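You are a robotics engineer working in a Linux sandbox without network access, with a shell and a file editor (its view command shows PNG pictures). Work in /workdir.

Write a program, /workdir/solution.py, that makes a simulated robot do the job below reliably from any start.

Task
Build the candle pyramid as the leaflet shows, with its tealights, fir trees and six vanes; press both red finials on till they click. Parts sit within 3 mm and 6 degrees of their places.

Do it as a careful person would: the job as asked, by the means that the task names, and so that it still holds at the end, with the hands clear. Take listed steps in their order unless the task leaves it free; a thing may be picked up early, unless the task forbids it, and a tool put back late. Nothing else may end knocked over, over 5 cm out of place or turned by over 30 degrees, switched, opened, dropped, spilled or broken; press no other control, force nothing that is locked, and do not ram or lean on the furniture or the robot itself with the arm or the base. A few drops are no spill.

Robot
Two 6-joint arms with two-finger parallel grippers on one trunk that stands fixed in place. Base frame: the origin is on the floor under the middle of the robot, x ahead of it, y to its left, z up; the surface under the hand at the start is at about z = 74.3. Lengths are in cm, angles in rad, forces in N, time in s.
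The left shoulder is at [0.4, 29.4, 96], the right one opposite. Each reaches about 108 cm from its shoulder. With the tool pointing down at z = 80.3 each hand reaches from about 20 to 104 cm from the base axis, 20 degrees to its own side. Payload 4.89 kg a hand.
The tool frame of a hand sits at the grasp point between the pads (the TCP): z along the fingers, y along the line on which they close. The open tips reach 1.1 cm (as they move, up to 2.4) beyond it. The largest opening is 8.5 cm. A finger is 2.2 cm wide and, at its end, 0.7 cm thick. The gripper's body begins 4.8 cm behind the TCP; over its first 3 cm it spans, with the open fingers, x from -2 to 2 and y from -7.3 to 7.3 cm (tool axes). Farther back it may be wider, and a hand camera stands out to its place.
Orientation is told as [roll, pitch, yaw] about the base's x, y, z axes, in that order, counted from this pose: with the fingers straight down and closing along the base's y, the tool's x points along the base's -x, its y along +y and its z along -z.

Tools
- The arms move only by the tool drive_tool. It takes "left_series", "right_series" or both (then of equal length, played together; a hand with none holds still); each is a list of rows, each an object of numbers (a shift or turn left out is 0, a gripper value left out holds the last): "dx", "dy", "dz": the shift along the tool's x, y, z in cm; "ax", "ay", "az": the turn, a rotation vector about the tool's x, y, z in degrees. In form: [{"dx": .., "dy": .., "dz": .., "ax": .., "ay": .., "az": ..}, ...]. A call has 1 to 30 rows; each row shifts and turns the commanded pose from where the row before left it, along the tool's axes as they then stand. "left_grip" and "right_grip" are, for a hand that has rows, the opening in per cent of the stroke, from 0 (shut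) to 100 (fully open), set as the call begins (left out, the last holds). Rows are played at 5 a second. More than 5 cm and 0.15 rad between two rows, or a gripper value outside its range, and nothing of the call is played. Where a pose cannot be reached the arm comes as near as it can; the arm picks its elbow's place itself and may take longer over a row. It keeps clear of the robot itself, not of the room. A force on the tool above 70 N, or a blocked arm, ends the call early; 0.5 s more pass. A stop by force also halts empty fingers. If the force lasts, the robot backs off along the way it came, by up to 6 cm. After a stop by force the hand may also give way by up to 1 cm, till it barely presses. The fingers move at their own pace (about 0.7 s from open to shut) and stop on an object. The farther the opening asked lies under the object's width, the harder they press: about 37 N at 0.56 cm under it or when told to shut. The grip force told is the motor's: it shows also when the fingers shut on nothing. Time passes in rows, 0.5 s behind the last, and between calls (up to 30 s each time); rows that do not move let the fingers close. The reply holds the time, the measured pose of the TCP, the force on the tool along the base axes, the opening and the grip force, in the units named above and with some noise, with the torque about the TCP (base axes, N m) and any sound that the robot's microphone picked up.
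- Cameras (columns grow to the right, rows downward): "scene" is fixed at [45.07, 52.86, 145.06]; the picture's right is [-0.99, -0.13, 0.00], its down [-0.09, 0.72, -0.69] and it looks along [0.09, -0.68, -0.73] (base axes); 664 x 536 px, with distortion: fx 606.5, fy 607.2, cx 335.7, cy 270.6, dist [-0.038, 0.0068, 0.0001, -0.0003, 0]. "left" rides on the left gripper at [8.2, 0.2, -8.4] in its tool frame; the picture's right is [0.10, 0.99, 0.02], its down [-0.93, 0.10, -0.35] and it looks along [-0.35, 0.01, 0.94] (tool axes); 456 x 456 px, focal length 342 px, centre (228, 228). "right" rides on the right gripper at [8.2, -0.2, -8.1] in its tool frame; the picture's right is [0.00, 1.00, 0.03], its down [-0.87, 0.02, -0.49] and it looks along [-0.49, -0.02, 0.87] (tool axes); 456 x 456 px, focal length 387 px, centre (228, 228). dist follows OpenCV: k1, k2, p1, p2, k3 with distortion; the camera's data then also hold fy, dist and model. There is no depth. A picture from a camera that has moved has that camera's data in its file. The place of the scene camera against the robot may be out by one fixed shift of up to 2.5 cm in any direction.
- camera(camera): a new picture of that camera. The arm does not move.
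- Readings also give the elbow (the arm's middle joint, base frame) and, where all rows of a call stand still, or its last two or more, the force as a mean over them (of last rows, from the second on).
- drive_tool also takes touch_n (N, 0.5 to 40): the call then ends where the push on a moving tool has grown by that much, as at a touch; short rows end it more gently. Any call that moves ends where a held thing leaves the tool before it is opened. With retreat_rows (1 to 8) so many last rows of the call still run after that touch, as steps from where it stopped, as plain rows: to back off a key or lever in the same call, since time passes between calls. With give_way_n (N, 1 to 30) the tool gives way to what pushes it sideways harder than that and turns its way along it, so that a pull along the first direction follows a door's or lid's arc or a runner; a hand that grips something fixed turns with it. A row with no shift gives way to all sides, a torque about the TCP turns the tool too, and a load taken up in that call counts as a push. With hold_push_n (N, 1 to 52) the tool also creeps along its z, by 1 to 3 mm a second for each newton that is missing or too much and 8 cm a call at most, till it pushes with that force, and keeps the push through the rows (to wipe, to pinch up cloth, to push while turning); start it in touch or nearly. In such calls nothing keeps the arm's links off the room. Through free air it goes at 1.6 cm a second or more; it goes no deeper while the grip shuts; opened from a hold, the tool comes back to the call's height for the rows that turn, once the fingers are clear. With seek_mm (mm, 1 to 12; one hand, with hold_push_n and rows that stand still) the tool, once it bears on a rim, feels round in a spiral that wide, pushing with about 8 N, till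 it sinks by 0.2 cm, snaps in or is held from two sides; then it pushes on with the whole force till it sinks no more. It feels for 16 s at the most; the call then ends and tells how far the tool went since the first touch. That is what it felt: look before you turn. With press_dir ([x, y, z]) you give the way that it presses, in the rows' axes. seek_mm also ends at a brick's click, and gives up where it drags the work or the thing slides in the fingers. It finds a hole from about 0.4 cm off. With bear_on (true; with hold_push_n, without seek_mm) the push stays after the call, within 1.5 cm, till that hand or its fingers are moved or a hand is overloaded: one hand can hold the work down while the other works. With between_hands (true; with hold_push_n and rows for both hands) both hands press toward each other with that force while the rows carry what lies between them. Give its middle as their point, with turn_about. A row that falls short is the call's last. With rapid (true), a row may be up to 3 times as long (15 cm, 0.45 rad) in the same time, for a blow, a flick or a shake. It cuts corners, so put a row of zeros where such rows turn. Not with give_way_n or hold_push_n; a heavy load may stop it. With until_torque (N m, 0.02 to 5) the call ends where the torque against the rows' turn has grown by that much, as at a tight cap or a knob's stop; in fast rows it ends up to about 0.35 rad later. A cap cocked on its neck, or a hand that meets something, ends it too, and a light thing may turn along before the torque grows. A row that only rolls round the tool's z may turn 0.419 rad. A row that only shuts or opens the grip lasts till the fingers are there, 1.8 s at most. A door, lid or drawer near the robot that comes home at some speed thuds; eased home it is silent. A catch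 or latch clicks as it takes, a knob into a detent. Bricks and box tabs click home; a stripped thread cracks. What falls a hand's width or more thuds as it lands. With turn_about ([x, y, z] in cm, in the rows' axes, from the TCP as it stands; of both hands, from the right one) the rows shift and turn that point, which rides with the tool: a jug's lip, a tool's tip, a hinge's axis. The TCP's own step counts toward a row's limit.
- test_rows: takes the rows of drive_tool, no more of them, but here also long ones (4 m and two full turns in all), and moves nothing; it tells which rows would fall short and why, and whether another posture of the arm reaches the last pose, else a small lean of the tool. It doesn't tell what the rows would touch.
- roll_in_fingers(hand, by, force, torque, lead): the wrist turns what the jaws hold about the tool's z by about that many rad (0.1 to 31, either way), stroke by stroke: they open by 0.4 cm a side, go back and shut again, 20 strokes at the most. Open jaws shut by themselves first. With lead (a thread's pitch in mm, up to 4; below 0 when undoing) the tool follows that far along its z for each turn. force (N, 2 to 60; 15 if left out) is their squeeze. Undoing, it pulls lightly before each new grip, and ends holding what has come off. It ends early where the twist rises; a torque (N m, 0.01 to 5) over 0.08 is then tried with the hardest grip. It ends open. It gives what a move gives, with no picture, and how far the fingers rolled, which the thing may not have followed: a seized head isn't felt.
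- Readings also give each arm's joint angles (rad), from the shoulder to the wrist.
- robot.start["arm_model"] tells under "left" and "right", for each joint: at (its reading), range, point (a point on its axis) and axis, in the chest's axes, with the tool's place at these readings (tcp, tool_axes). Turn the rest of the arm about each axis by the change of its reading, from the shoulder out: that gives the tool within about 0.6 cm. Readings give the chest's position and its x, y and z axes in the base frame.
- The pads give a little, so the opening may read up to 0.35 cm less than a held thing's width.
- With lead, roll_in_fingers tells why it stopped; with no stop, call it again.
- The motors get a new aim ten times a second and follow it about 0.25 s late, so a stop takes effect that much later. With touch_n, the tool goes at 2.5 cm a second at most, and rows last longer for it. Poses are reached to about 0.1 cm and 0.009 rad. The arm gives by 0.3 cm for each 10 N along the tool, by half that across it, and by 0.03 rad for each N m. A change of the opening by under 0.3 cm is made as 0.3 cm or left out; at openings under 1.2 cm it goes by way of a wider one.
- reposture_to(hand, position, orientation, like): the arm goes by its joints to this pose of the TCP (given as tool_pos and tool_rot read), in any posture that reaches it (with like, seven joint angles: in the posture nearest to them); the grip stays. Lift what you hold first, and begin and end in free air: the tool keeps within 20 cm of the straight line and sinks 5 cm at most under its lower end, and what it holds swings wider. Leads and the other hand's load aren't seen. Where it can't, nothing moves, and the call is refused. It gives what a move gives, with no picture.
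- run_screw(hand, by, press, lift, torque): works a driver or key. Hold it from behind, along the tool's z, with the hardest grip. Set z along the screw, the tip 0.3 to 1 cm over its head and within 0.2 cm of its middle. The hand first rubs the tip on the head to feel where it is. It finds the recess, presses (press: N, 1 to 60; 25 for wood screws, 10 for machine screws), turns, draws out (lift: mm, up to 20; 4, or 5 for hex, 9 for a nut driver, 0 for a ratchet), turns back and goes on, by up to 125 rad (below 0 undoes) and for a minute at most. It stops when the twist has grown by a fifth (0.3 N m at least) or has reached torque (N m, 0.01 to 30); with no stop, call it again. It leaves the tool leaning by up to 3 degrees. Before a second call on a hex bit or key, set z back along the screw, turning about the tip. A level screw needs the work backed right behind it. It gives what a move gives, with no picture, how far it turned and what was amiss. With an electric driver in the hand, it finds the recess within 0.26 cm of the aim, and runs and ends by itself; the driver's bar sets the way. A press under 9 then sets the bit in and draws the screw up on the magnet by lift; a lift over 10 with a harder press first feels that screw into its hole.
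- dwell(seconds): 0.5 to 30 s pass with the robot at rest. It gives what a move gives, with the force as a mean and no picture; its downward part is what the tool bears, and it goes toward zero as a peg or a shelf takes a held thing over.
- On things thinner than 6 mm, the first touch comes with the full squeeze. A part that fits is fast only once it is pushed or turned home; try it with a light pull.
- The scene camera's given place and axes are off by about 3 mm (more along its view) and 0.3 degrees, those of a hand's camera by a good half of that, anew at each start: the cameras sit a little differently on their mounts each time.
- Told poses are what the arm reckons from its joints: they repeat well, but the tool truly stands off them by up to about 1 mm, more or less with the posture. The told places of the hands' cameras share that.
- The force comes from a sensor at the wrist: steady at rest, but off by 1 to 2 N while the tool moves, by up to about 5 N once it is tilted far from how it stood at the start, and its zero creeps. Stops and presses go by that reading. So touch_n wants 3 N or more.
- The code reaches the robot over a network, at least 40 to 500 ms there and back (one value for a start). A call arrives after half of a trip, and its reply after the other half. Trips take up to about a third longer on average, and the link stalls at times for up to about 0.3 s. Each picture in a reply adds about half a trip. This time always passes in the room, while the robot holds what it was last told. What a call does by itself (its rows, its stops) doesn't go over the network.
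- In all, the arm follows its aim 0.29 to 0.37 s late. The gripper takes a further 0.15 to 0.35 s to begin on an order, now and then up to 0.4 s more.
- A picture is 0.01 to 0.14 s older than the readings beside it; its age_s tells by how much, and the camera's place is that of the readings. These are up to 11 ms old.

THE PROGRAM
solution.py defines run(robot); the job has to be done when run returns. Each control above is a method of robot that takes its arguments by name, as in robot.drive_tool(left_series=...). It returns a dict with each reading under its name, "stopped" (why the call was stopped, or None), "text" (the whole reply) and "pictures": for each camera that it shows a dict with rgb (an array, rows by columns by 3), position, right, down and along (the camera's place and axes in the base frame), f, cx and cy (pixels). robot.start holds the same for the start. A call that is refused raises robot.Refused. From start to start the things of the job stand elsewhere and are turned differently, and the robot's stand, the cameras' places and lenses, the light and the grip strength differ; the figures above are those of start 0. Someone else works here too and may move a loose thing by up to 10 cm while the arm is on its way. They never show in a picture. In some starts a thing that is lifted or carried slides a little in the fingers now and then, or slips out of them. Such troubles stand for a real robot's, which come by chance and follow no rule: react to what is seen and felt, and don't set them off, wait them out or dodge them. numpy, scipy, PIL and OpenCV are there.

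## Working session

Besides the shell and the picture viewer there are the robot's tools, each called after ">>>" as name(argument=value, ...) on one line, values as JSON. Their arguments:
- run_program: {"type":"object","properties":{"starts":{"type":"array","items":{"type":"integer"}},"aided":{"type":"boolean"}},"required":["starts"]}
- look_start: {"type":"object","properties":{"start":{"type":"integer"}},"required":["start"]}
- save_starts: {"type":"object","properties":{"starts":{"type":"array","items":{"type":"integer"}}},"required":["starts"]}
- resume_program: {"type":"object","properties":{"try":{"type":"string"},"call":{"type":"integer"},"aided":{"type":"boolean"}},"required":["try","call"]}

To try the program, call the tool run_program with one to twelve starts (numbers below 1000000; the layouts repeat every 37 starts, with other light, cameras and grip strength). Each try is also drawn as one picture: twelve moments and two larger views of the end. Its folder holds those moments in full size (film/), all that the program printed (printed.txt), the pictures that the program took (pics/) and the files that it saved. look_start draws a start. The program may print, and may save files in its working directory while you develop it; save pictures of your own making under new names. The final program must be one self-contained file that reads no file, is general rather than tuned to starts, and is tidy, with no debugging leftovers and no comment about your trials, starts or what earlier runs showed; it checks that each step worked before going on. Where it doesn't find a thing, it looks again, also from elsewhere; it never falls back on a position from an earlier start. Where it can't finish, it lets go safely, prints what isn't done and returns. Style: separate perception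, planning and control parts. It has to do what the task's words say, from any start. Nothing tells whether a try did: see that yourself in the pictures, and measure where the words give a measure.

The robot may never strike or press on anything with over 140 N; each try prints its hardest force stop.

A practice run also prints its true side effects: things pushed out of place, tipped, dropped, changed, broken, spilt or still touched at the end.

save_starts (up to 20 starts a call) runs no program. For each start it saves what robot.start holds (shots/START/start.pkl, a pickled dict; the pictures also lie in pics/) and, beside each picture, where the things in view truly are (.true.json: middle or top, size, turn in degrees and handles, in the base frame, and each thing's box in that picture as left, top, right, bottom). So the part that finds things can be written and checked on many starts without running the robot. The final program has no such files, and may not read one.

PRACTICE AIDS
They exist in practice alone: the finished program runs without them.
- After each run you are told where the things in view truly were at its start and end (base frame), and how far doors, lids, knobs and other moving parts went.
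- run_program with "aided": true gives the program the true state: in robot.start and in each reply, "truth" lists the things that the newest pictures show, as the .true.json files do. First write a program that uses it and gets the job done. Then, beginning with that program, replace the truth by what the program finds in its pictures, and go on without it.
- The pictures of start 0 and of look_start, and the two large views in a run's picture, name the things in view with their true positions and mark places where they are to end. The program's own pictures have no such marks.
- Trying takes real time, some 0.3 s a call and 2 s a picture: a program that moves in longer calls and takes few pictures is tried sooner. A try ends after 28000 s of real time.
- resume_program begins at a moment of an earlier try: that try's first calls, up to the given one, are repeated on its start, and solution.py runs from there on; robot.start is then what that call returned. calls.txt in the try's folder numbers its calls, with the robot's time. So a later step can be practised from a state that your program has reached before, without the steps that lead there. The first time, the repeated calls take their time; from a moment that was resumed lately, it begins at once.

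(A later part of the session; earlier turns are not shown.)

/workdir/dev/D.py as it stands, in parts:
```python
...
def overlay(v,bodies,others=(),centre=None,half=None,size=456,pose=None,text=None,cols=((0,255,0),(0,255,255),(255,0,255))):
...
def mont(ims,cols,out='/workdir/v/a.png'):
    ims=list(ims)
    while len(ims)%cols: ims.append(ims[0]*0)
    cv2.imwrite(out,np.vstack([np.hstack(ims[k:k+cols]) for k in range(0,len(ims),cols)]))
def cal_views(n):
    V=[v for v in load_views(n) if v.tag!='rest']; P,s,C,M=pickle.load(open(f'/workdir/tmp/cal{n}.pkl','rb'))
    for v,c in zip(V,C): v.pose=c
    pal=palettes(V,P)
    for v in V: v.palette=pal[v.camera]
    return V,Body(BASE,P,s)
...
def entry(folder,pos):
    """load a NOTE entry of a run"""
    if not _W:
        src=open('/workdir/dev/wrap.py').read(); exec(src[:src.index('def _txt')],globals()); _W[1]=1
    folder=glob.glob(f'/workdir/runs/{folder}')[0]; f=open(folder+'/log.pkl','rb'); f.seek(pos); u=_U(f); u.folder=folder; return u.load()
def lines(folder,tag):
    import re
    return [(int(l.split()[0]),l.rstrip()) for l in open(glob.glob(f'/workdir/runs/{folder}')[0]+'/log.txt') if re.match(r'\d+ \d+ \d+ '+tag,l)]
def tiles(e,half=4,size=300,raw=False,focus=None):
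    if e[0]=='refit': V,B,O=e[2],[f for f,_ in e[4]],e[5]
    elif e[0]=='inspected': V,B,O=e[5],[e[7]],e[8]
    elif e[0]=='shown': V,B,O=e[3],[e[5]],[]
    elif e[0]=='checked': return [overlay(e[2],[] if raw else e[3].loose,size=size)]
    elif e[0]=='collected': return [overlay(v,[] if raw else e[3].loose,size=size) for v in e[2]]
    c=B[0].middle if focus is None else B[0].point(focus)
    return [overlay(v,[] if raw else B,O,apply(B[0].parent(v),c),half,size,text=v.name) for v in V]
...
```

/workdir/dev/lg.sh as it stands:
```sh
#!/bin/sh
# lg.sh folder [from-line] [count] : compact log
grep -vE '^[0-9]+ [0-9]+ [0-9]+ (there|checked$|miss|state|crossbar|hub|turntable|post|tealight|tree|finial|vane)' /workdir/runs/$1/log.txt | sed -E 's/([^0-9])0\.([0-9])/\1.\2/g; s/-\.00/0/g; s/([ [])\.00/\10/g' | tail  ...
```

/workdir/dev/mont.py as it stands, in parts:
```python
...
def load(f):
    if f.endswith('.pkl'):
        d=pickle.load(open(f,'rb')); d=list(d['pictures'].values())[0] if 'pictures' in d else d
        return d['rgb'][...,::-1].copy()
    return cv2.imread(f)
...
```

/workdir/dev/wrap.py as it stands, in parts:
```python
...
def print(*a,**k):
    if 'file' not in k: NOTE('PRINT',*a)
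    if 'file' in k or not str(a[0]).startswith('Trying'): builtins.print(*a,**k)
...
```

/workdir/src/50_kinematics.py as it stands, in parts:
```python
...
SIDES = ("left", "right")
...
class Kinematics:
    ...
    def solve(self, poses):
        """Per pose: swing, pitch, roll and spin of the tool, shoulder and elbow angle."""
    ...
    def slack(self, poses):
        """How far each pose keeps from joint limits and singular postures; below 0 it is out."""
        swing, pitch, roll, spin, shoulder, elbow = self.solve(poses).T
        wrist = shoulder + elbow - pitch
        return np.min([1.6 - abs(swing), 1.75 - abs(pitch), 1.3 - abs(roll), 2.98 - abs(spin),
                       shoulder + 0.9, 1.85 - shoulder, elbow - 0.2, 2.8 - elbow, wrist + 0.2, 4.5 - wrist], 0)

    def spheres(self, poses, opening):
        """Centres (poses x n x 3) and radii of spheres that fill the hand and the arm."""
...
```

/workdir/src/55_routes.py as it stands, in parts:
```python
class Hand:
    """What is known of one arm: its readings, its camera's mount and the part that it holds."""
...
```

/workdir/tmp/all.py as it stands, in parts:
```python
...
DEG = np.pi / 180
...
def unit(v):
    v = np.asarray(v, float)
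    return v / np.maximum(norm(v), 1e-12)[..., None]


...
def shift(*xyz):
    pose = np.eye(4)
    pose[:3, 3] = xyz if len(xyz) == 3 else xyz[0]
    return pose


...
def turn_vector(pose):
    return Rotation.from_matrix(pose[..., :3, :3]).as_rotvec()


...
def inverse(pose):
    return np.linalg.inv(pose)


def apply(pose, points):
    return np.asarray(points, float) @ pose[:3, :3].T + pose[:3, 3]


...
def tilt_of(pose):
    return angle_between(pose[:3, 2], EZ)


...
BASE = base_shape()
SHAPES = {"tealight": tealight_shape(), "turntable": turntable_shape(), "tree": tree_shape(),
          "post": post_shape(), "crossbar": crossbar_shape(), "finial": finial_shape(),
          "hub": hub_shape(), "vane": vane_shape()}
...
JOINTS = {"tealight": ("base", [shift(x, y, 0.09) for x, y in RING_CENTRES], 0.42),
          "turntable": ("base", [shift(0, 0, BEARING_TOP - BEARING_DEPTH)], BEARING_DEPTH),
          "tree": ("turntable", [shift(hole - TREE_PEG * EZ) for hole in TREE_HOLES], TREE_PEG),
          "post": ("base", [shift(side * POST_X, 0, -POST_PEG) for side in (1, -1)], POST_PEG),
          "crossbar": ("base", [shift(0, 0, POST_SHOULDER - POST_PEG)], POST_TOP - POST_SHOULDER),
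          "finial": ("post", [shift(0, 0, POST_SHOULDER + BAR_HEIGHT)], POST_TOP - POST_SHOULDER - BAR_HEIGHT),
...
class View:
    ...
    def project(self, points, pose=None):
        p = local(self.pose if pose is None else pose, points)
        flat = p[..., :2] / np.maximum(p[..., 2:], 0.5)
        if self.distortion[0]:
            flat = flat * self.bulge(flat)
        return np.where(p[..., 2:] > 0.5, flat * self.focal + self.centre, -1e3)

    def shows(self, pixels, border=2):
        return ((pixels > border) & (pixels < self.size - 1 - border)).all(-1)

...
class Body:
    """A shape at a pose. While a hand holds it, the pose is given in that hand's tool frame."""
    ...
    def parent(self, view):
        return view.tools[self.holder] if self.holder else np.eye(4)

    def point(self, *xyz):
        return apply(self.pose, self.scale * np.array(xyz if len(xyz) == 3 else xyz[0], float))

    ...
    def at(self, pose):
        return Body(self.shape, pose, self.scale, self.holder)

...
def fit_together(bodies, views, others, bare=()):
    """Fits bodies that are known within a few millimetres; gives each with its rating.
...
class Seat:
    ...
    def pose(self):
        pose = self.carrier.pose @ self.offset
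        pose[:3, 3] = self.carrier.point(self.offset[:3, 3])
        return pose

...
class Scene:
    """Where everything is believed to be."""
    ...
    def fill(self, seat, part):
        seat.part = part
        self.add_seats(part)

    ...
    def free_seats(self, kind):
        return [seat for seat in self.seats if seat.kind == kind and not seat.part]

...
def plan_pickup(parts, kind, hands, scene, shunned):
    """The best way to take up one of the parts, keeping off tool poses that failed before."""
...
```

View /workdir/v/a.png

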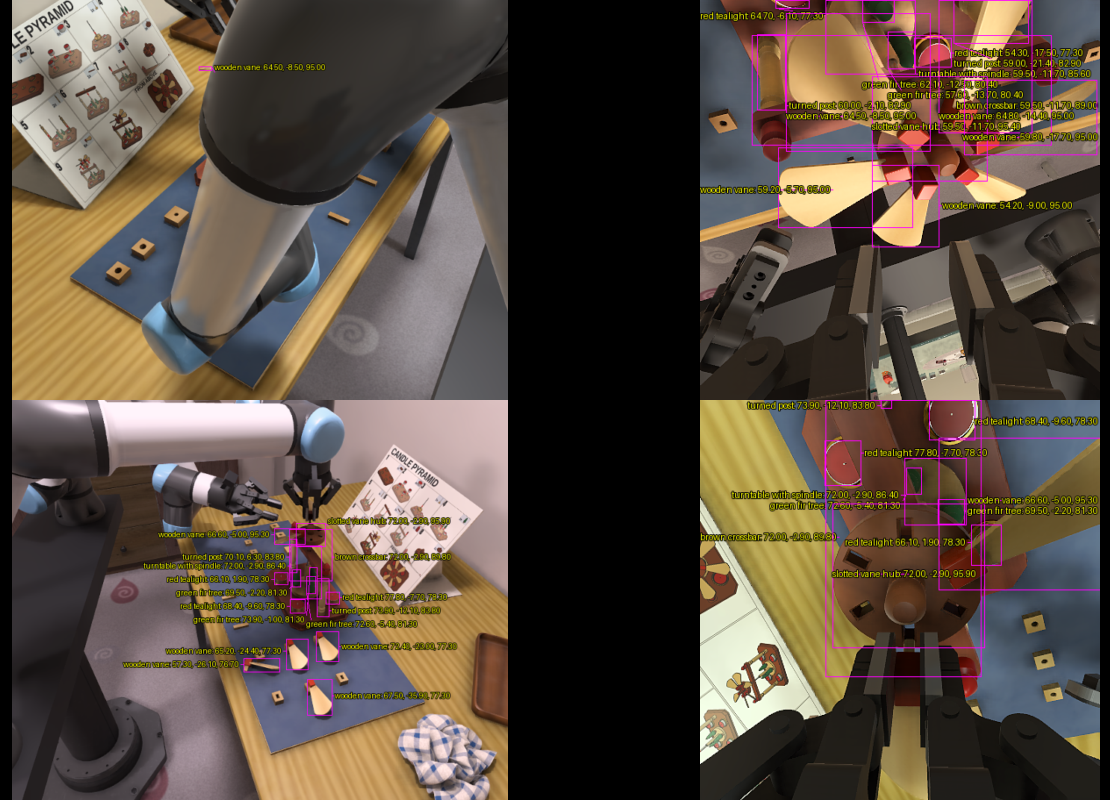

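```bash
cd /workdir/dev && cat > t2.py <<'E'
from D import *
T=[]
for p in (1393292,):
    e=entry('017_start3',p); T+=tiles(e,3.2,380,False,np.array([-.5,0,-1.5]))+tiles(e,3.2,380,True,np.array([-.5,0,-1.5]))
mont(T,3)
E
OMP_NUM_THREADS=1 python t2.py; grep -E '^[0-9]+ [0-9]+ (9[6-9][0-9]|10[0-4][0-9]) (miss|felt)' ../runs/017_start3/log.txt | cut -d' ' -f3- | head -24
```

```text
971 miss [-0.04 -0.01 0.08]
973 felt True 1.50 1.13 [-1.30 -0.30 0.00]
975 felt True 1.50 1.12 [-1.10 -0.30 0.20]
986 miss [0.02 0.01 -0.01]
988 felt True 1.60 1.16 [-1.80 -0.80 0.40]
989 felt True 1.60 1.14 [-1.70 -0.80 0.20]
1000 miss [-0.01 -0.04 0.02]
1002 felt True 1.56 1.14 [-1.30 -0.30 0.00]
1003 felt True 1.56 1.14 [-1.30 -0.10 0.20]
1014 miss [-0.03 -0.03 0.03]
1016 felt True 1.56 1.15 [-1.10 -0.70 0.40]
1018 felt True 1.56 1.14 [-0.90 -0.70 0.20]
1040 miss [0.04 -0.06 0.03]
1042 miss [0.05 -0.06 0.02]
1042 miss [0.06 0.02 0.01]
1046 felt True 1.56 1.13 [-1.60 -0.90 0.50]
1047 felt True 1.56 1.12 [-1.20 -0.60 0.50]
```

View /workdir/v/a.png

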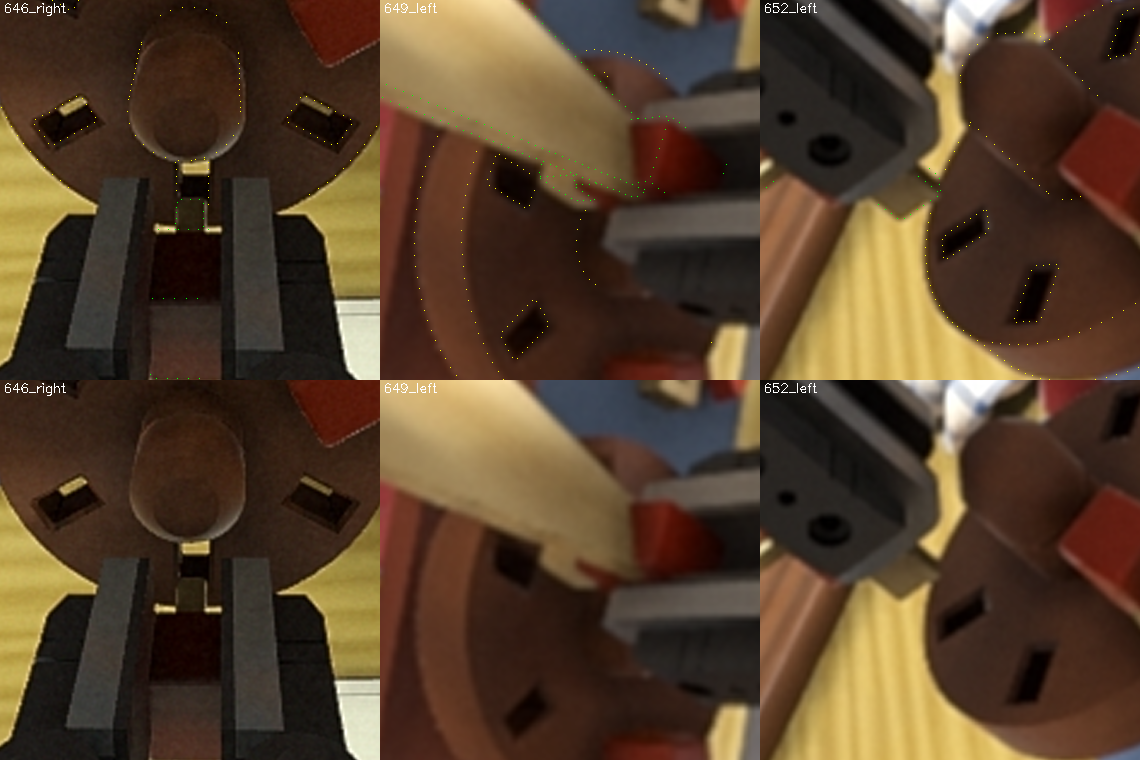

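```bash
cd /workdir && cat src/30_fit.py
```

```text
# ============================================================================ perception

# Where the paints lie in (log red/green, log blue/green), counted from the board's blue.
# Each entry is an ellipse: centre, radii, weight. Glare turns red into a pale pink.
TINTS = {WOOD: [((0.3, -0.53), (0.25, 0.33), 1), ((0.35, -0.8), (0.25, 0.35), 1)],
         BROWN: [((0.6, -0.45), (0.28, 0.42), 1)],
         RED: [((1.5, -0.25), (0.75, 0.9), 1), ((0.7, -0.15), (0.36, 0.22), 0.5)],
         GREEN: [((-0.4, -0.55), (0.42, 0.45), 1)],
         FELT: [((0, 0), (0.11, 0.11), 1)]}


class View:
    """One picture with its camera's pose and the state of the hands when it was taken."""

    def __init__(self, picture, pose, camera, tools=None, fingers=()):
        self.rgb, self.pose, self.camera = picture["rgb"], pose, camera
        self.focal = np.array([picture["f"], picture.get("fy", picture["f"])], float)
        self.centre = np.array([picture["cx"], picture["cy"]], float) - 0.5
        self.distortion = np.array(picture.get("dist", np.zeros(5)), float)
        self.tools, self.fingers, self.palette, self.paints = tools, fingers, None, {}
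        self.size = np.array(self.rgb.shape[1::-1])

    @property
    def eye(self):
        return self.pose[:3, 3]

    def bulge(self, flat):
        r2 = np.minimum(dot(flat, flat), 1.5)[..., None]
        return 1 + r2 * (self.distortion[0] + r2 * self.distortion[1])

    def project(self, points, pose=None):
        p = local(self.pose if pose is None else pose, points)
        flat = p[..., :2] / np.maximum(p[..., 2:], 0.5)
        if self.distortion[0]:
            flat = flat * self.bulge(flat)
        return np.where(p[..., 2:] > 0.5, flat * self.focal + self.centre, -1e3)

    def shows(self, pixels, border=2):
        return ((pixels > border) & (pixels < self.size - 1 - border)).all(-1)

    def ray(self, pixels):
        seen = (np.asarray(pixels, float) - self.centre) / self.focal
        flat = seen / self.bulge(seen / self.bulge(seen))
        return unit(flat @ self.pose[:3, :2].T + self.pose[:3, 2])

    def at_height(self, pixels, z):
        ray = self.ray(pixels)
        return self.eye + ray * ((z - self.eye[2]) / np.minimum(ray[..., 2:], -1e-3))

    @cached_property
    def channels(self):
        """Brightness and two colour differences, lightly smoothed."""
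        mix = np.array([[0.33, 0.33, 0.33], [1.0, -1.0, 0.0], [0.45, 0.45, -0.9]], np.float32)
        return cv2.GaussianBlur(cv2.transform(self.rgb.astype(np.float32), mix), (0, 0), 0.6)

    @cached_property
    def chroma(self):
        logs = np.log(cv2.GaussianBlur(self.rgb.astype(np.float32), (0, 0), 0.6) + 12)
        return logs[..., ::2] - logs[..., 1:2]

    def paint(self, paint):
        """For each pixel, from 0 to 1, how well it matches a paint."""
        if paint not in self.paints:
            felt, table = self.palette
            tint = self.chroma - felt
            match = 0
            for centre, radii, height in {**TINTS, TABLE: [(table - felt, (0.11, 0.14), 1)]}[paint]:
                away = (tint - np.float32(centre)) / np.float32(radii)
                match = np.maximum(match, height / (1 + dot(away, away) ** 3))
            self.paints[paint] = match
        return self.paints[paint]


def told_pose(picture):
    pose = shift(picture["position"])
    axes = np.array([picture["right"], picture["down"], picture["along"]], float).T
    pose[:3, :3] = Rotation.from_matrix(axes).as_matrix()
    return pose


def sample(image, pixels):
    flat = np.asarray(pixels, np.float32).reshape(-1, 2)
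    padded = np.zeros((len(flat) // 256 + 1, 256, 2), np.float32)
    padded.reshape(-1, 2)[:len(flat)] = flat
    values = cv2.remap(image, padded, None, cv2.INTER_LINEAR, borderMode=cv2.BORDER_REPLICATE)
    return values.reshape(-1, *image.shape[2:])[:len(flat)].reshape(pixels.shape[:-1] + image.shape[2:])


@dataclass(eq=False)
class Body:
    """A shape at a pose. While a hand holds it, the pose is given in that hand's tool frame."""
    shape: Shape
    pose: np.ndarray
    scale: float = 1.0
    holder: str = None

    @property
    def kind(self):
        return KINDS.get(self.shape, "base")

    def parent(self, view):
        return view.tools[self.holder] if self.holder else np.eye(4)

    def point(self, *xyz):
        return apply(self.pose, self.scale * np.array(xyz if len(xyz) == 3 else xyz[0], float))

    @property
    def middle(self):
        return self.point(self.shape.middle)

    def at(self, pose):
        return Body(self.shape, pose, self.scale, self.holder)

    def near_line(self, body, view):
        """Whether it may stand between the eye and some of the other body."""
        here, there = (apply(each.parent(view), each.middle) - view.eye for each in (self, body))
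        return norm(cross(unit(there), here)) < self.shape.radius + body.shape.radius + 1

    def screens(self, points, eye, grow, parent=np.eye(4)):
        """Which of the points the body, grown by so much, hides from the eye."""
        points, eye = (local(parent @ self.pose, each) / self.scale for each in (points, eye))
        near = norm(cross(unit(points - eye), self.shape.middle - eye)) < self.shape.radius + grow
        if near.any():
            near[near] = self.shape.blocks(points[near], eye, grow)
        return near

    def hides(self, points, view, grow=0.08):
        return self.screens(points, view.eye, grow, self.parent(view))

    def headroom(self, points):
        """For the base plate: how far points are above the ground."""
        x, y, z = np.moveaxis(local(self.pose, points) / self.scale, -1, 0)
        return self.scale * (z - ground_height(x, y, 0.3))

    def distance(self, points):
        return self.scale * self.shape.distance(local(self.pose, points) / self.scale)


def visible_outline(body, view, others):
    pose = body.parent(view) @ body.pose
    outline = body.shape.outline(local(pose, view.eye) / body.scale)
    points = apply(pose, body.scale * outline.points)
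    keep = view.shows(view.project(points), 4)
    for other in others:
        if other is not body and keep.any():
            keep[keep] = ~other.hides(points[keep], view)
    for finger in view.fingers:
        if keep.any():
            keep[keep] = ~finger.hides(points[keep], view, 0.12)
    return outline[keep]


class EdgeMatch:
    """For each sample of an outline, the likeliest picture edge across it within reach."""

    def __init__(self, body, outline, view, camera, reach):
        pose = body.parent(view) @ body.pose
        self.outline = outline
        self.points = apply(pose, body.scale * outline.points)
        self.pixels = view.project(self.points, camera)
        steps, outward = (v @ pose[:3, :3].T for v in (outline.steps, outline.outward))
        run = 10 * (view.project(self.points + 0.1 * steps, camera) - self.pixels)
        tangent = unit(run)
        normal = tangent[:, ::-1] * [1, -1]
        away = view.project(self.points + 0.05 * outward, camera) - self.pixels
        self.normal = normal * np.where(dot(normal, away) < 0, -1, 1)[:, None]
        self.share = np.minimum(norm(run) / 4, 1)
        seen = local(camera, self.points)
        slant = -dot(self.normal, seen[:, :2] / seen[:, 2:])
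        self.gradient = np.c_[self.normal, slant] @ camera[:3, :3].T * view.focal[0] / seen[:, 2:]
        self.offset, self.strength = self.search(view, tangent, reach)

    def search(self, view, tangent, reach):
        step = 0.5 if reach < 3 else 1.0
        offsets = np.arange(-np.ceil(2 * reach) - 2, np.ceil(2 * reach) + 2.1, step)
        line = self.pixels[:, None] + offsets[:, None] * self.normal[:, None]
        profile = sum(sample(view.channels, line + k * tangent[:, None]) for k in (-1.3, 0, 1.3)) / 3
        strength = norm(profile[:, 2:] - profile[:, :-2]) / (2 * step)
        strength /= 0.03 * (profile[..., 0].mean(1, keepdims=True) + 50)
        before, peak, after = strength[:, :-2], strength[:, 1:-1], strength[:, 2:]
        merit = np.where((peak >= before) & (peak > after), peak ** 2 / (peak ** 2 + peak + 1), 0)
        merit *= self.paint_factor(view, line[:, 2:-2])
        rows = np.arange(len(line))
        best = (merit * np.exp(-0.5 * (offsets[2:-2] / reach) ** 2)).argmax(1)
        a, b, c = before[rows, best], peak[rows, best], after[rows, best]
        fraction = np.clip(0.5 * (a - c) / np.minimum(a - 2 * b + c, -1e-6), -0.5, 0.5)
        return offsets[2:-2][best] + step * fraction, merit[rows, best]

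    def paint_factor(self, view, line):
        """Favours edges that have the body's paint on their inner side only."""
        factor = np.ones(line.shape[:2])
        for paint in TINTS:
            rows = (self.outline.paint == paint) & (self.outline.rank > 0)
            if rows.any():
                inner, outer = (sample(view.paint(paint), line[rows] + k * self.normal[rows, None]) for k in (-2, 2))
                factor[rows] = (0.3 + 0.7 * np.sqrt(inner)) * (1 - 0.3 * outer * (self.outline.rank[rows, None] - 1))
        return factor

    def weights(self, reach):
        return self.share * self.strength / (1 + (self.offset / (0.6 * reach)) ** 2)

    def jacobian(self, pivot, axes):
        """How the samples move across their edges with a shift and a turn about the pivot."""
        return np.c_[self.gradient @ axes, cross(self.points - pivot, self.gradient) @ axes]



def spread(shifts, degrees, scale=1e-6):
    """How far a pose is likely to be out: along three axes, about them, and in scale."""
    return np.r_[np.broadcast_to(shifts, 3), np.broadcast_to(degrees, 3) * DEG, scale]


FIXED = spread(1e-4, 1e-3)


class Fit:
    """Moves bodies, and the cameras within their play, until outlines and picture edges agree.

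    unknown pairs each body with its spread. A camera's play has a part that all of its views
    share (mounts) and a part of each view's own (jitter). With ground (the base plate), the
    first body is kept from sinking into what it lies on.
    """

    def __init__(self, unknown, views, others=(), mounts=None, jitter=FIXED, ground=None):
        self.starts, self.views, self.others = [body for body, _ in unknown], views, list(others)
        self.names, self.ground = sorted({view.camera for view in views}), ground
        self.spreads = np.array([s for _, s in unknown] + [(mounts or {}).get(n, FIXED) for n in self.names]
                                + [jitter] * len(views))
        self.values = np.zeros_like(self.spreads)
        self.covariance = np.diag(self.spreads.ravel() ** 2)

    @property
    def bodies(self):
        return [Body(b.shape, shift(v[:3]) @ about(b.middle, turn(v[3:6])) @ b.pose, b.scale * (1 + v[6]), b.holder)
                for b, v in zip(self.starts, self.values)]

    def rows_of(self, k):
        return [len(self.starts) + self.names.index(self.views[k].camera), len(self.starts) + len(self.names) + k]

    def camera(self, k):
        value = self.values[self.rows_of(k)].sum(0)
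        return self.views[k].pose @ shift(value[:3]) @ turn(value[3:6])

    def mount(self, name):
        value = self.values[len(self.starts) + self.names.index(name)]
        return shift(value[:3]) @ turn(value[3:6])

    def outlines(self):
        bodies = self.bodies
        pairs = itertools.product(enumerate(bodies), enumerate(self.views))
        seen = {(i, k): visible_outline(body, view, self.others + bodies) for (i, body), (k, view) in pairs}
        return {key: outline for key, outline in seen.items() if len(outline.points) > 3}

    def run(self, *stages):
        """Each stage lists the reaches, in pixels, of steps that share one set of outlines."""
        for reaches in stages:
            outlines = self.outlines()
            for reach in reaches:
                self.step(outlines, reach)
        return self

    def step(self, outlines, reach):
        information = np.diag(self.spreads.ravel() ** -2)
        pull = -information @ self.values.ravel()
        bodies = self.bodies
        self.seen, self.matched = np.zeros((2, len(bodies), len(self.views)))
        for (i, k), outline in outlines.items():
            body, view, camera = bodies[i], self.views[k], self.camera(k)
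            match, parent = EdgeMatch(body, outline, view, camera, reach), body.parent(view)
            growth = dot(match.points - apply(parent, body.pose[:3, 3]), match.gradient)
            sway = np.c_[-match.jacobian(camera[:3, 3], camera[:3, :3]), 0 * growth]
            jacobian = np.c_[match.jacobian(apply(parent, body.middle), parent[:3, :3]), growth, sway, sway]
            columns = (7 * np.array([i, *self.rows_of(k)])[:, None] + np.arange(7)).ravel()
            weights = match.weights(reach) * np.where((reach > 2.6) & (outline.rank < 2), 0.2, 1)
            weighted = jacobian.T * weights / (0.25 + 0.25 * reach) ** 2
            information[np.ix_(columns, columns)] += weighted @ jacobian
            pull[columns] += weighted @ match.offset
            self.seen[i, k], self.matched[i, k] = match.share.sum(), weights.sum()
        if self.ground:
            points = bodies[0].point(bodies[0].shape.edges[:, :3])
            depth = -self.ground.headroom(points)
            points, depth = points[depth > 0.03], depth[depth > 0.03] - 0.03
            jacobian = np.c_[0 * points + EZ, cross(points - bodies[0].middle, EZ)]
            weighted = jacobian.T / (0.02 * reach) ** 2 / (len(depth) + 3)
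            information[:6, :6] += weighted @ jacobian
            pull[:6] += weighted @ depth
        self.covariance = np.linalg.inv(information)
        self.values += (self.covariance @ pull).reshape(-1, 7)

    def support(self, i=0):
        """The share of a body's visible outline that lies on picture edges."""
        return self.matched[i].sum() / (self.seen[i].sum() + 3)
```

```bash
cd /workdir/dev && cat > t2.py <<'E'
from D import *
e=entry('017_start3',1393292); V,(vane,hub),O=e[2],[f for f,_ in e[4]],e[5]
print(vane.pose, vane.scale)
R=[]
for d in itertools.product((-.4,0,.4),(0,),(-.4,0,.4)):
    (a,r),(b,r2)=fit_together([vane.at(shift(*d)@vane.pose),hub],V,O); R.append((r,a)); print(d,round(r,2),a.point(0,0,-1.27),turn_vector(a.pose@inverse(vane.pose))/DEG)
a=max(R,key=lambda x:x[0])[1]
mont([overlay(v,[a,hub],O,apply(a.parent(v),a.point(2,0,0)),6,380) for v in V],3)
E
OMP_NUM_THREADS=1 python t2.py
```

```text
[[-1.   -0.    0.01 -0.91]
 [-0.    1.    0.02  0.06]
 [-0.01  0.02 -1.    2.7 ]
 [ 0.    0.    0.    1.  ]] 0.9719118636723951
(-0.4, 0, -0.4) 0.29 [-1.14  0.14  3.74] [-1.31 -1.44 -1.22]
(-0.4, 0, 0) 0.42 [-0.92  0.04  3.94] [ 0.03 -0.01 -0.  ]
(-0.4, 0, 0.4) 0.3 [-0.89  0.01  3.96] [0.99 2.17 0.97]
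(0, 0, -0.4) 0.41 [-0.91  0.06  3.92] [-0.18  0.11  0.05]
(0, 0, 0) 0.42 [-0.92  0.04  3.94] [0.01 0.   0.01]
(0, 0, 0.4) 0.41 [-0.91  0.06  3.92] [-0.12  0.08  0.1 ]
(0.4, 0, -0.4) 0.37 [-0.89  0.08  3.87] [-0.45  0.57  0.14]
(0.4, 0, 0) 0.41 [-0.92  0.04  3.94] [ 0.01 -0.01 -0.01]
(0.4, 0, 0.4) 0.33 [-0.8   0.    4.11] [-0.12  0.04  0.29]
```

View /workdir/v/a.png

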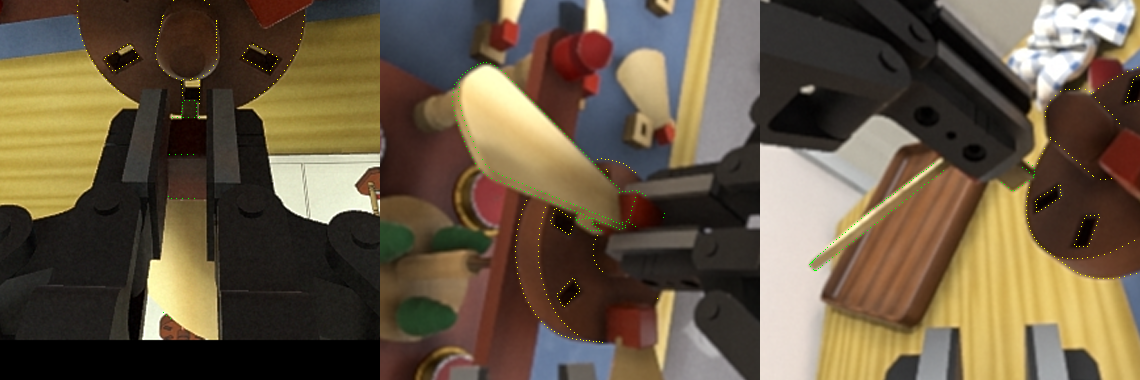

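```bash
cd /workdir/dev && grep -h "out of reach" ../runs/017_start2/raw.txt | cut -c1-330 | head -2; grep -h "fall short" ../runs/017_start2/raw.txt | cut -c1-330 | head -1; cat > t3.py <<'E'
from D import *
from fake import Fake
import D
def setup(n):
    st=pickle.load(open(f'/workdir/shots/{n%37}/start.pkl','rb')); P,s=pickle.load(open(f'/workdir/tmp/cal{n}.pkl','rb'))[:2]
    sc=Scene(Body(BASE,P,s)); sc.loose=[Body(SHAPES[k],p,s) for k,p in pickle.load(open(f'/workdir/tmp/found{n}.pkl','rb'))]
    return sc,[Hand(d,st) for d in SIDES]
def stuck(n):
    sc,H=setup(n); out=[]; costs=[]
    for kind in JOINTS:
        while sc.free_seats(kind):
            parts=[p for p in sc.loose if p.kind==kind]
            try: pl=plan_pickup(parts,kind,H,sc,[]); part=pl.part; costs+=[f'{kind}:{pl.cost:.0f}']*int(pl.cost>11)
            except Setback: part=parts[0]; out.append(part.at(part.pose))
            sc.loose.remove(part); seat=sc.free_seats(kind)[0]; part.pose=seat.pose; sc.fill(seat,part)
    print(n,'stuck',[(p.kind,round(tilt_of(p.pose)/DEG)) for p in out],costs,flush=True)
    return out
if __name__=='__main__':
    T=[]
    for n in map(int,sys.argv[1:]):
        S=stuck(n)
        if S: V,_=cal_views(n)
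        for p in S:
            v=max((v for v in V if v.shows(v.project(p.middle),30)),key=lambda v:unit(v.eye-p.middle)[2]); T.append(overlay(v,[p],[],p.middle,6,280,text=f'{n} {p.kind}'))
    if T: mont(T,4)
E
OMP_NUM_THREADS=1 python t3.py 0 5 8 14 17 24 30
```

```text
641 921.6 {'right_series': 4} ["right hand out of reach, approached as far as the arm can: row 3 (row 3: the arm would meet the robot's body; short by 1.0 cm and 0.0 rad)"] {'right hand out of reach, approached as far as the arm can': "row 3 (row 3: the arm would meet the robot's body; short by 1.0 cm and 0.0 rad)"}
758 1080.8 {'left_series': 12} ['left hand would fall short: row 11, 12 (row 11: the arm would meet the other arm; short by 0.6 cm and 0.035 rad; no clear posture reaches the last pose from here; it does with the tool turned by [0.017, -0.262, 0.017] rad about the base axes)'] {'left hand would fall short': 'row 11, 12 (row 11: 
0 stuck [('vane', 50)] []
5 stuck [('finial', 91), ('vane', 52)] ['finial:13']
8 stuck [('vane', 71)] []
14 stuck [('finial', 91)] []
17 stuck [('finial', 92)] []
24 stuck [('tree', 95)] ['finial:13']
30 stuck [('vane', 27), ('vane', 38)] []
```

View /workdir/v/a.png

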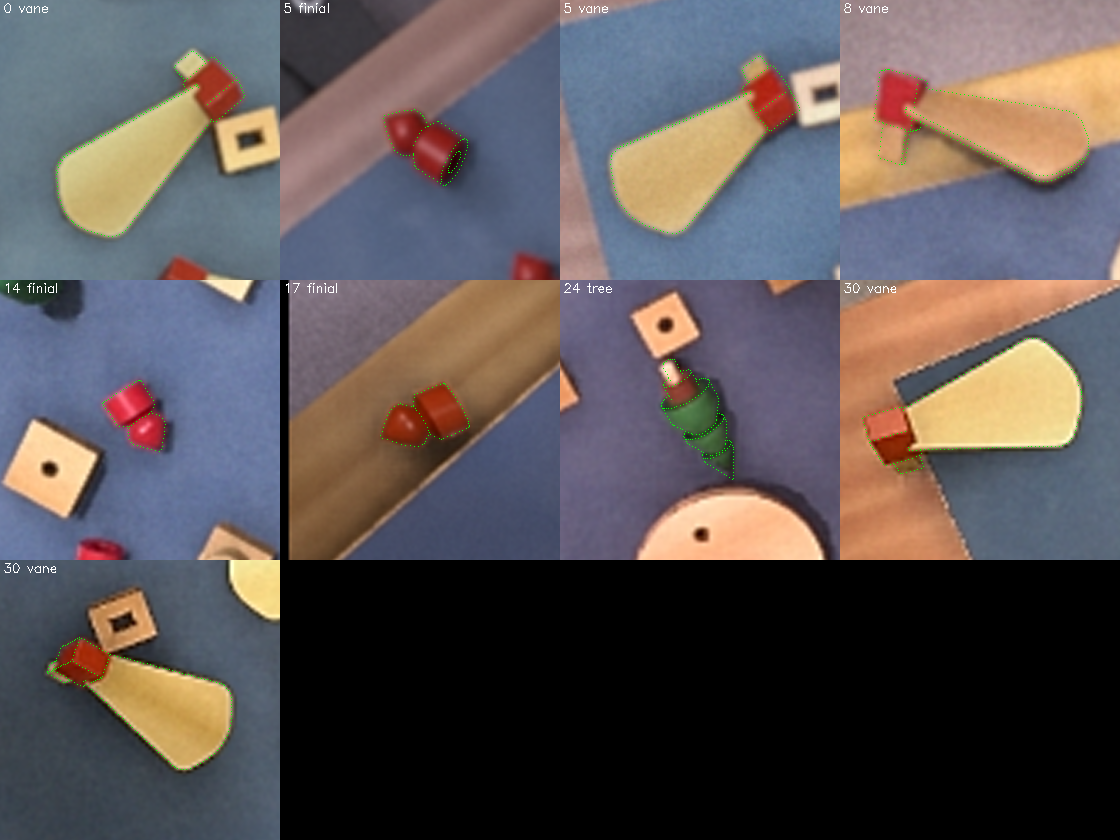

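```bash
cd /workdir && sed -n '75,267p' src/40_find.py; grep -n "^def \|^class \|^[A-Z_, ]* = " src/40_find.py | head -12; grep -n "^def \|^class " src/10_geometry.py | cut -d: -f2 | tr '\n' ' '
```

```text
    def rims(self, anchors, rims):
        """For each guess, how clearly wood ends between the inner and the outer points of its rim.

        rims(eye, rows) gives those points (2 x guesses x points x 3) for the guesses in view.
        """
        total, count = np.zeros((2, len(anchors)))
        for k, view in enumerate(self.views):
            rows = view.shows(view.project(anchors))
            if rows.any():
                pixels = view.project(rims(view.eye, rows))
                colour, gain = sample(view.channels, pixels), sample(self.gain(k, WOOD), pixels)[..., 0]
                contrast, weight = norm(colour[0] - colour[1]), view.shows(pixels[0]) * sample(self.open[k], pixels[0])
                edge = sample(view.paint(WOOD), pixels[0]) * contrast / (contrast + 15)
                total[rows] += (weight * (edge + 0.3 * (gain[0] - gain[1]))).mean(1)
                count[rows] += weight.mean(1)
        return total / (count + 0.5)


def probes_of(shape):
    """Probes about a shape's middle: inside it they look for its paint, beside it for none."""
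    skin = shape.skin[shape.skin[:, 6] < FELT]

    def probes(rotation):
        points, normals = apply(rotation, skin[:, :3] - shape.middle), apply(rotation, skin[:, 3:6])
        core = np.flatnonzero(normals[:, 2] > -0.3)
        beside = points + 0.8 * unit((normals + 0.05 * points) * [1, 1, 0])
        halo = np.flatnonzero(shape.distance(local(rotation, beside) + shape.middle) > 0.5)
        core, halo = (rows[np.unique((np.arange(n) * 0.618 % 1 * len(rows)).astype(int))]
                      for rows, n in ((core, 40), (halo, 30)))
        return (np.vstack([points[core] - 0.25 * normals[core], beside[halo]]),
                skin[np.r_[core, halo], 6].astype(int),
                np.r_[np.full(len(core), 1 / len(core)), np.full(len(halo), -0.8 / len(halo))],
                apply(rotation, shape.skin[:, :3] - shape.middle)[:, 2].min())

    return probes


def tipped(degrees, step):
    return [turn(EZ * yaw * DEG) @ turn(EY * degrees * DEG) for yaw in range(0, 360, step)]


# The ways in which each kind of part can rest, the usual ones first.
RESTS = {"crossbar": [tipped(0, 4)[:45]], "hub": [[np.eye(4)], tipped(140, 30)],
         "turntable": [[np.eye(4)], tipped(21, 30) + tipped(102, 12)], "post": [[np.eye(4)], tipped(90, 6)[:30]],
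         "tealight": [[np.eye(4)]], "tree": [[np.eye(4)] + tipped(95, 20)],
         "finial": [[np.eye(4)] + tipped(90, 20)], "vane": [[np.eye(4)]]}
RED_LUMP = Shape([Lathe([(0, 0), (0.7, 0), (0.7, 1.2), (0, 1.2)], RED)])
HOLES = {"turntable": (TREE_HOLES, 120), "hub": ([apply(pose, x * EX) for pose in SLOTS for x in (-0.25, 0.25)], 60)}
WHOLE_TABLE = (-56, 56, -31, 21)
VANE_FLIP = about(BLADE[:3, 3], turn(EX * np.pi))


def blade_guesses(evidence, block, count=4):
    """Likely poses of a vane whose red block is at the given place, from the blade's outline."""
    x, side = np.tile(np.linspace(1.5, 6, 7), 2), np.repeat([1, -1], 7)
    rim = np.vstack([np.c_[x, side * (0.58 + 0.242 * x), 0 * x], [(6.85, 1.3, 0), (7.3, 0, 0), (6.85, -1.3, 0)]])
    out = unit(np.vstack([np.c_[0 * x - 0.24, side, 0 * x], [(1, 0.6, 0), EX, (1, -0.6, 0)]]))
    angles = np.array(list(itertools.product(range(0, 360, 4), range(-30, 25, 6), range(-90, 90, 15))))
    axes = evidence.base.pose[:3, :3] @ Rotation.from_euler("ZYX", angles, degrees=True).as_matrix()
    points = block + evidence.base.scale * np.array([[rim - 0.4 * out], [rim + 0.4 * out]]) @ axes.transpose(0, 2, 1)
    above = evidence.base.headroom(points[0]).min(1) > -0.4
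    axes, points = axes[above], points[:, above]
    score = evidence.rims(np.tile(block, (len(axes), 1)), lambda eye, rows: points)
    guesses = []
    for _ in range(count):
        best = axes[score.argmax()]
        guesses.append(frame(block, best[:, 1], best[:, 2]) @ inverse(BLADE))
        score[(axes[:, :, 0] @ best[:, 0] > 0.975) & (abs(axes[:, :, 2] @ best[:, 2]) > 0.9)] = -np.inf
    return guesses


def standing_posts(evidence, count):
    """Likely poses of upright posts, from their two flanks."""
    feet = evidence.base.point(evidence.ground.reshape(-1, 3))
    heights = np.linspace(2, 13, 7)[:, None] * EZ

    def flank(radii):
        return evidence.rims(feet, lambda eye, rows: np.array(
            [(feet[rows] + r * unit(cross(eye - feet[rows], EZ)))[:, None] + heights for r in radii]))

    score = np.minimum(flank((0.5, 1.25)), flank((-0.5, -1.25)))
    return [upright(feet[k]) for k in peaks(score.reshape(evidence.ground.shape[:2]), count)]


def spun_onto_holes(body, views, others):
    """The body turned about its axis, as little as need be, so that its holes lie on dark spots."""
    holes, period = HOLES[body.kind]
    angles = np.linspace(-0.5, 0.5, 61) * period * DEG
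    poses = np.array([body.pose @ turn(EZ * angle) for angle in angles])
    darkness = -0.01 * abs(angles)
    for view in views:
        points = apply(body.parent(view), carried(poses, body.scale * np.array(holes))).reshape(-1, 3)
        pixels = view.project(points)
        seen = view.shows(pixels)
        for other in [body, *others, *view.fingers]:
            seen[seen] = ~other.hides(points[seen], view, -0.02 if other is body else 0.3)
        if seen.any():
            light = sample(cv2.GaussianBlur(view.channels[..., 0], (0, 0), 1), pixels)
            darkness += (seen * np.maximum(0.85 - light / np.median(light[seen]), 0)).reshape(len(poses), -1).sum(1)
    return body.at(poses[darkness.argmax()])


def variants(body):
    """The poses that look much like this one."""
    kind = body.kind
    if kind == "vane":
        return [body, body.at(body.pose @ VANE_FLIP)]
    if kind == "tealight":
        leans = [turn(0.25 * heading(k * np.pi / 2)) for k in range(4)]
        return [body] + [body.at(about(body.point(0, 0, 1.5), lean) @ body.pose) for lean in leans]
    if kind in ("finial", "tree", "post") and tilt_of(body.pose) > 1:
        return [body, body.at(about(body.middle, turn(EZ * np.pi)) @ body.pose)]
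    return [body]


def paint_share(body, views, others):
    """How much of the body's visible surface shows its paint, and how much of it is visible."""
    skin = body.shape.skin[body.shape.skin[:, 6] < FELT]
    skin = skin[::len(skin) // 250 + 1]
    total, weight = 0, 0.5
    for view in views:
        pose = body.parent(view) @ body.pose
        points = apply(pose, body.scale * skin[:, :3])
        facing, pixels = dot(unit(view.eye - points), skin[:, 3:6] @ pose[:3, :3].T), view.project(points)
        seen = (facing > 0.3) & view.shows(pixels)
        seen[seen] = ~body.hides(points[seen], view, -0.02)
        for other in [*others, *view.fingers]:
            seen[seen] = ~other.hides(points[seen], view)
        for paint in np.unique(skin[seen, 6]).astype(int):
            rows = seen & (skin[:, 6] == paint)
            total += facing[rows] @ np.minimum(1.6 * sample(view.paint(paint), pixels[rows]), 1)
            weight += facing[rows].sum()
    return total / weight, 4 * weight / len(skin)


def resting_play(body):
    """How far a rough guess of a resting part may be out. What stands upright stands plumb."""
    if body.kind != "vane" and tilt_of(body.pose) < 0.06:
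        return spread((0.6, 0.6, 0.3), (0.7, 0.7, 10))
    return spread(0.6, 15)


def best_fit(guesses, views, others, play=resting_play, ground=None, close=False):
    """The guess that fits the views best, and how well it does, from 0 to about 0.7."""
    first = guesses[0]
    middle = lambda view: apply(first.parent(view), first.middle)
    views = sorted((view for view in views if view.shows(view.project(middle(view)), -40)),
                   key=lambda view: norm(view.eye - middle(view)))[:5]
    if not views:
        return first, 0.0
    others = [other for other in others if any(other.near_line(first, view) for view in views)]

    def fitted(guess, *stages):
        fit = Fit([(guess, play(guess))], views, others, ground=ground).run(*stages)
        return fit, fit.support() * paint_share(fit.bodies[0], views, others)[0]

    coarse = [(8, 6), (5, 4, 3)] if close else [(4, 3)]
    trials = [fitted(guess, *coarse, (2, 1.5, 1.2)) for guess in guesses]
    fit = trials[np.argmax([rating * (1 if k else 1.1) for k, (_, rating) in enumerate(trials)])][0]
    if first.kind in HOLES:
        fit = fitted(spun_onto_holes(fit.bodies[0], views, others), (2, 1.5))[0]
    body = fit.run((1.5, 1), (1, 1)).bodies[0]
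    return body, fit.support() * paint_share(body, views, others)[0]


def seeds(kind, evidence, rotations, count):
    """For each likely place of a part, the poses that it may have there."""
    shape = SHAPES[kind]
    if kind == "vane":
        return [blade_guesses(evidence, pose[:3, 3]) for pose in evidence.sweep(probes_of(RED_LUMP), rotations, count)]
    if kind == "post" and len(rotations) == 1:
        return [[pose] for pose in standing_posts(evidence, count)]
    return [[pose @ shift(-evidence.base.scale * shape.middle)]
            for pose in evidence.sweep(probes_of(shape), rotations, count)]


def find_parts(kind, count, views, base, known, area=WHOLE_TABLE):
    """Up to count parts of one kind, apart from the known things."""
    shape, found = SHAPES[kind], []
    evidence = Evidence(views, base, known, area)
    fixed = [base] + [Body(each, base.pose, base.scale) for each in BOARD[1:]]
    for rotations in RESTS[kind]:
        rated = [best_fit([each for pose in poses for each in variants(Body(shape, pose, base.scale))],
                          views, known + fixed, ground=base) for poses in seeds(kind, evidence, rotations, count + 3)]
        NOTE(kind, np.sort([r for _, r in rated])[::-1].round(2))
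        for body, rating in sorted(rated, key=lambda pair: -pair[1]):
            points = body.point(shape.skin[:, :3])
            if (rating > 0.2 and len(found) < count
                    and all((other.distance(points) < 0.1).mean() < 0.15 for other in known + found)):
                found.append(body)
        if len(found) == count:
            break
    return found
3:def covered(view, bodies):
15:def peaks(score, count):
21:class Evidence:
24:    STEP = 0.4
93:def probes_of(shape):
112:def tipped(degrees, step):
117:RESTS = {"crossbar": [tipped(0, 4)[:45]], "hub": [[np.eye(4)], tipped(140, 30)],
121:RED_LUMP = Shape([Lathe([(0, 0), (0.7, 0), (0.7, 1.2), (0, 1.2)], RED)])
122:HOLES = {"turntable": (TREE_HOLES, 120), "hub": ([apply(pose, x * EX) for pose in SLOTS for x in (-0.25, 0.25)], 60)}
123:WHOLE_TABLE = (-56, 56, -31, 21)
124:VANE_FLIP = about(BLADE[:3, 3], turn(EX * np.pi))
127:def blade_guesses(evidence, block, count=4):
def unit(v) def norm(v) def dot(a, b) def cross(a, b) def wrap(angle) def angle_between(a, b) def heading(angle) def shift(*xyz) def turn(vector) def turn_vector(pose) def turn_onto(a, b) def about(point, rotation) def frame(origin, y, z) def inverse(pose) def apply(pose, points) def local(pose, points) def yaw_of(pose) def tilt_of(pose) def upright(position, yaw=0.0) def along(a, b, spacing) def round_angles(radius, spacing) def rectangle(half_x, half_y) def mirrored(quarter) def edge_rows(points, steps, first, second, paint) class Lathe class Ring(Lathe) class Prism def round_hole(centre, radius, facing=1.0) def slot(pose, half_x, half_y) class Outline class Shape 
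```

```bash
cd /workdir/dev && cat > t2.py <<'E'
from t3 import *
sc,H=setup(2); e=entry('017_start2',1381756); P=e[2][-1].tools['right']; k=H[1].kinematics
for d in (0,2.25,3.4):
    Q=P@shift(0,0,-d); c,r=k.spheres(Q,1.3); n=len(r)-15
    print(Q[:3,3],(k.solve(Q)/DEG).round(),k.slack(Q)); 
print(np.c_[c[0,-25:],r[-25:]].round(1)[[0,5,10,11,12,13,14,19,20,24]])
st=pickle.load(open('/workdir/shots/2/start.pkl','rb')); print(st['chest position'])
for f,tag in (('017_start2','checked crossbar'),):
    L=lines(f,tag); print(L); e=entry(f,L[0][0]); T=tiles(e,size=400)
print([l for _,l in lines(f,'there crossbar')][:4])
im=cv2.imread('/workdir/shots/3/pics/000_scene.png'); T.append(cv2.resize(im,(496,400)))
cv2.imwrite('/workdir/v/a.png',np.hstack(T))
E
OMP_NUM_THREADS=1 python t2.py; ./lg.sh 016_start3 1 900 | grep -B4 -A6 "grip missed" | cut -c1-120
```

```text
[ 38.7  -29.28 108.7 ] [[  64.   92.  -63. -156.  -31.  142.]] [0.15]
[ 37.36 -31.09 108.67] [[  72.   91.  -55. -155.  -33.  143.]] [0.16]
[ 36.68 -32.02 108.66] [[  76.   91.  -51. -155.  -34.  143.]] [0.16]
[[ 29.5 -41.7 108.5   4.2]
 [ 20.6 -53.7 108.3   4.2]
 [ 22.4 -51.7 121.3   5. ]
 [ 22.3 -51.6 115.3   5. ]
 [ 15.2 -53.5 118.3   5. ]
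 [  7.4 -55.5 118.3   5. ]
 [  8.7 -49.5 120.3   5. ]
 [  2.1 -18.8 131.4   7. ]
 [ 14.2 -15.6 131.4   7.5]
 [ 20.1 -38.4  96.    7.5]]
[0.01, 0.01, 96.01]
[(160791, '160791 93 138 checked crossbar')]
['160260 93 138 there crossbar 0.68 0.91 0.05', '185688 113 163 there crossbar 0.78 0.93 0.43', '264394 145 206 there crossbar 0.71 0.98 0.72', '343254 177 250 there crossbar 0.52 0.93 0.12']
87728 80 122 placed tealight .52 [.06 .01 .02] .95
103717 88 134 inspected tealight .56 .25 .32
111113 88 134 pickup tealight right 3.19 3.59 .32 [61.20 -14.17 78.87]
119525 94 144 gripped False 3.59 3.36 .10 [-.70 -.10 -.40]
119759 96 147 PRINT Trying again: the grip missed.
119814 102 156 inspected tealight .50 1.04 .97
127208 102 156 pickup tealight left 3.64 3.59 .97 [56.87 4.75 78.80]
135618 108 168 gripped False 3.59 3.51 9.30 [-.90 -.40 -.40]
135852 110 170 refit tealight .51 [.14 .02 -.13] [.26 -1.22 0]
142488 120 184 refit tealight .41 [-.13 .02 .17] [.36 .53 -.32] base .54 [.01 -.01 .07] [.06 -.09 -.11]
151679 123 190 felt False .73 .03 [-.60 .10 2.90]
```

View /workdir/v/a.png

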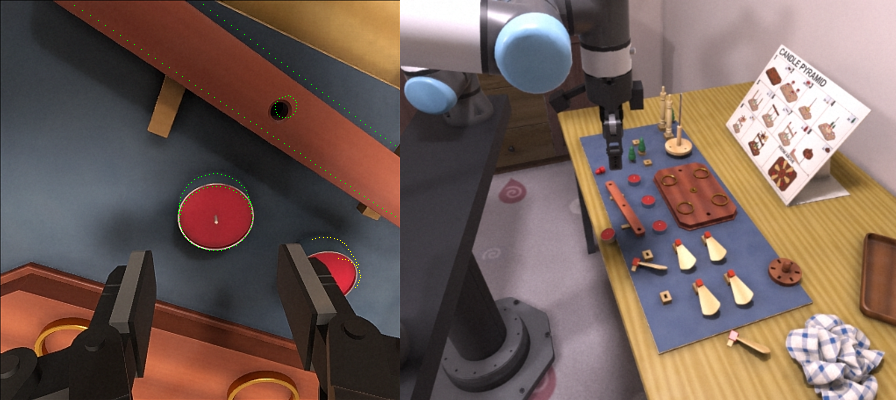

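```bash
cd /workdir/dev && ./lg.sh 017_start2 1 900 | grep -B4 -A8 "crossbar is no longer" | cut -c1-130; grep -E '^(8[5-9]|9[0-4]) ' ../runs/017_start2/raw.txt | cut -c1-200; sed -n '88,95p' ../runs/017_start2/calls.txt | tr '\n' ';'; cat > t2.py <<'E'
from D import *
import D
f='017_start2'; e=entry(f,160791); v=e[2]; print(v.name,v.tools[v.camera]); print(os.listdir('/workdir/runs/'+f+'/pics')[:4])
p=[l for l in lines(f,'pickup') if l[0]<160791][-1]; print(p[1]); print((v.tools[v.camera]@shift(0,0,4.5))[:3,3])
E
OMP_NUM_THREADS=1 python t2.py
```

```text
112743 82 120 placed tealight .60 [-.01 .03 .03] 1.05
152593 90 133 inspected tealight .46 .92 .78
159989 90 133 pickup tealight right 3.12 3.69 .78 [43.85 -12.83 77.63]
160791 93 138 checked crossbar
168231 93 138 PRINT Trying again: a crossbar is no longer where it was.
168500 104 149 collected {}
177667 110 158 inspected tealight .49 .80 .35
185063 110 158 pickup tealight right 3.14 3.69 .35 [43.52 -12.80 77.74]
193305 116 168 gripped False 3.69 3.60 8.00 [.40 .40 .80]
193539 118 170 refit tealight .66 [.31 -.16 -.12] [-.30 -.21 .05]
200176 128 183 refit tealight .60 [.03 .06 .01] [-.06 -.19 2.14] base .46 [0 -.04 -.05] [.01 .12 .08]
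209185 130 187 felt True .79 .03 [-.20 -.10 1.20]
209417 134 190 refit tealight .68 [.03 -.05 -.01] [-.07 -.77 1.95] base .48 [.03 .05 -.01] [-.03 .04 .09]
87 129.3 {'left_series': 19} [] {}
89 133.2 {'right_series': 15} [] {}
92 138.5 {'right_series': 15, 'right_grip': 55.224130714591624} [] {}
94 139.7 {'left_series': 1} [] {}
88 129.5 s test_rows;89 133.2 s drive_tool;90 133.3 s camera;91 134.8 s test_rows;92 138.5 s drive_tool;93 138.6 s camera;94 139.7 s drive_tool;95 140.7 s drive_tool;094_right [[ -0.93  -0.37   0.01  43.85]
 [ -0.37   0.93   0.   -12.87]
 [ -0.01  -0.    -1.    82.07]
 [  0.     0.     0.     1.  ]]
['321_left.json', '273_left.json', '544_left.json', '507_left.png']
159989 90 133 pickup tealight right 3.12 3.69 0.78 [43.85 -12.83 77.63]
[ 43.91 -12.85  77.57]
```

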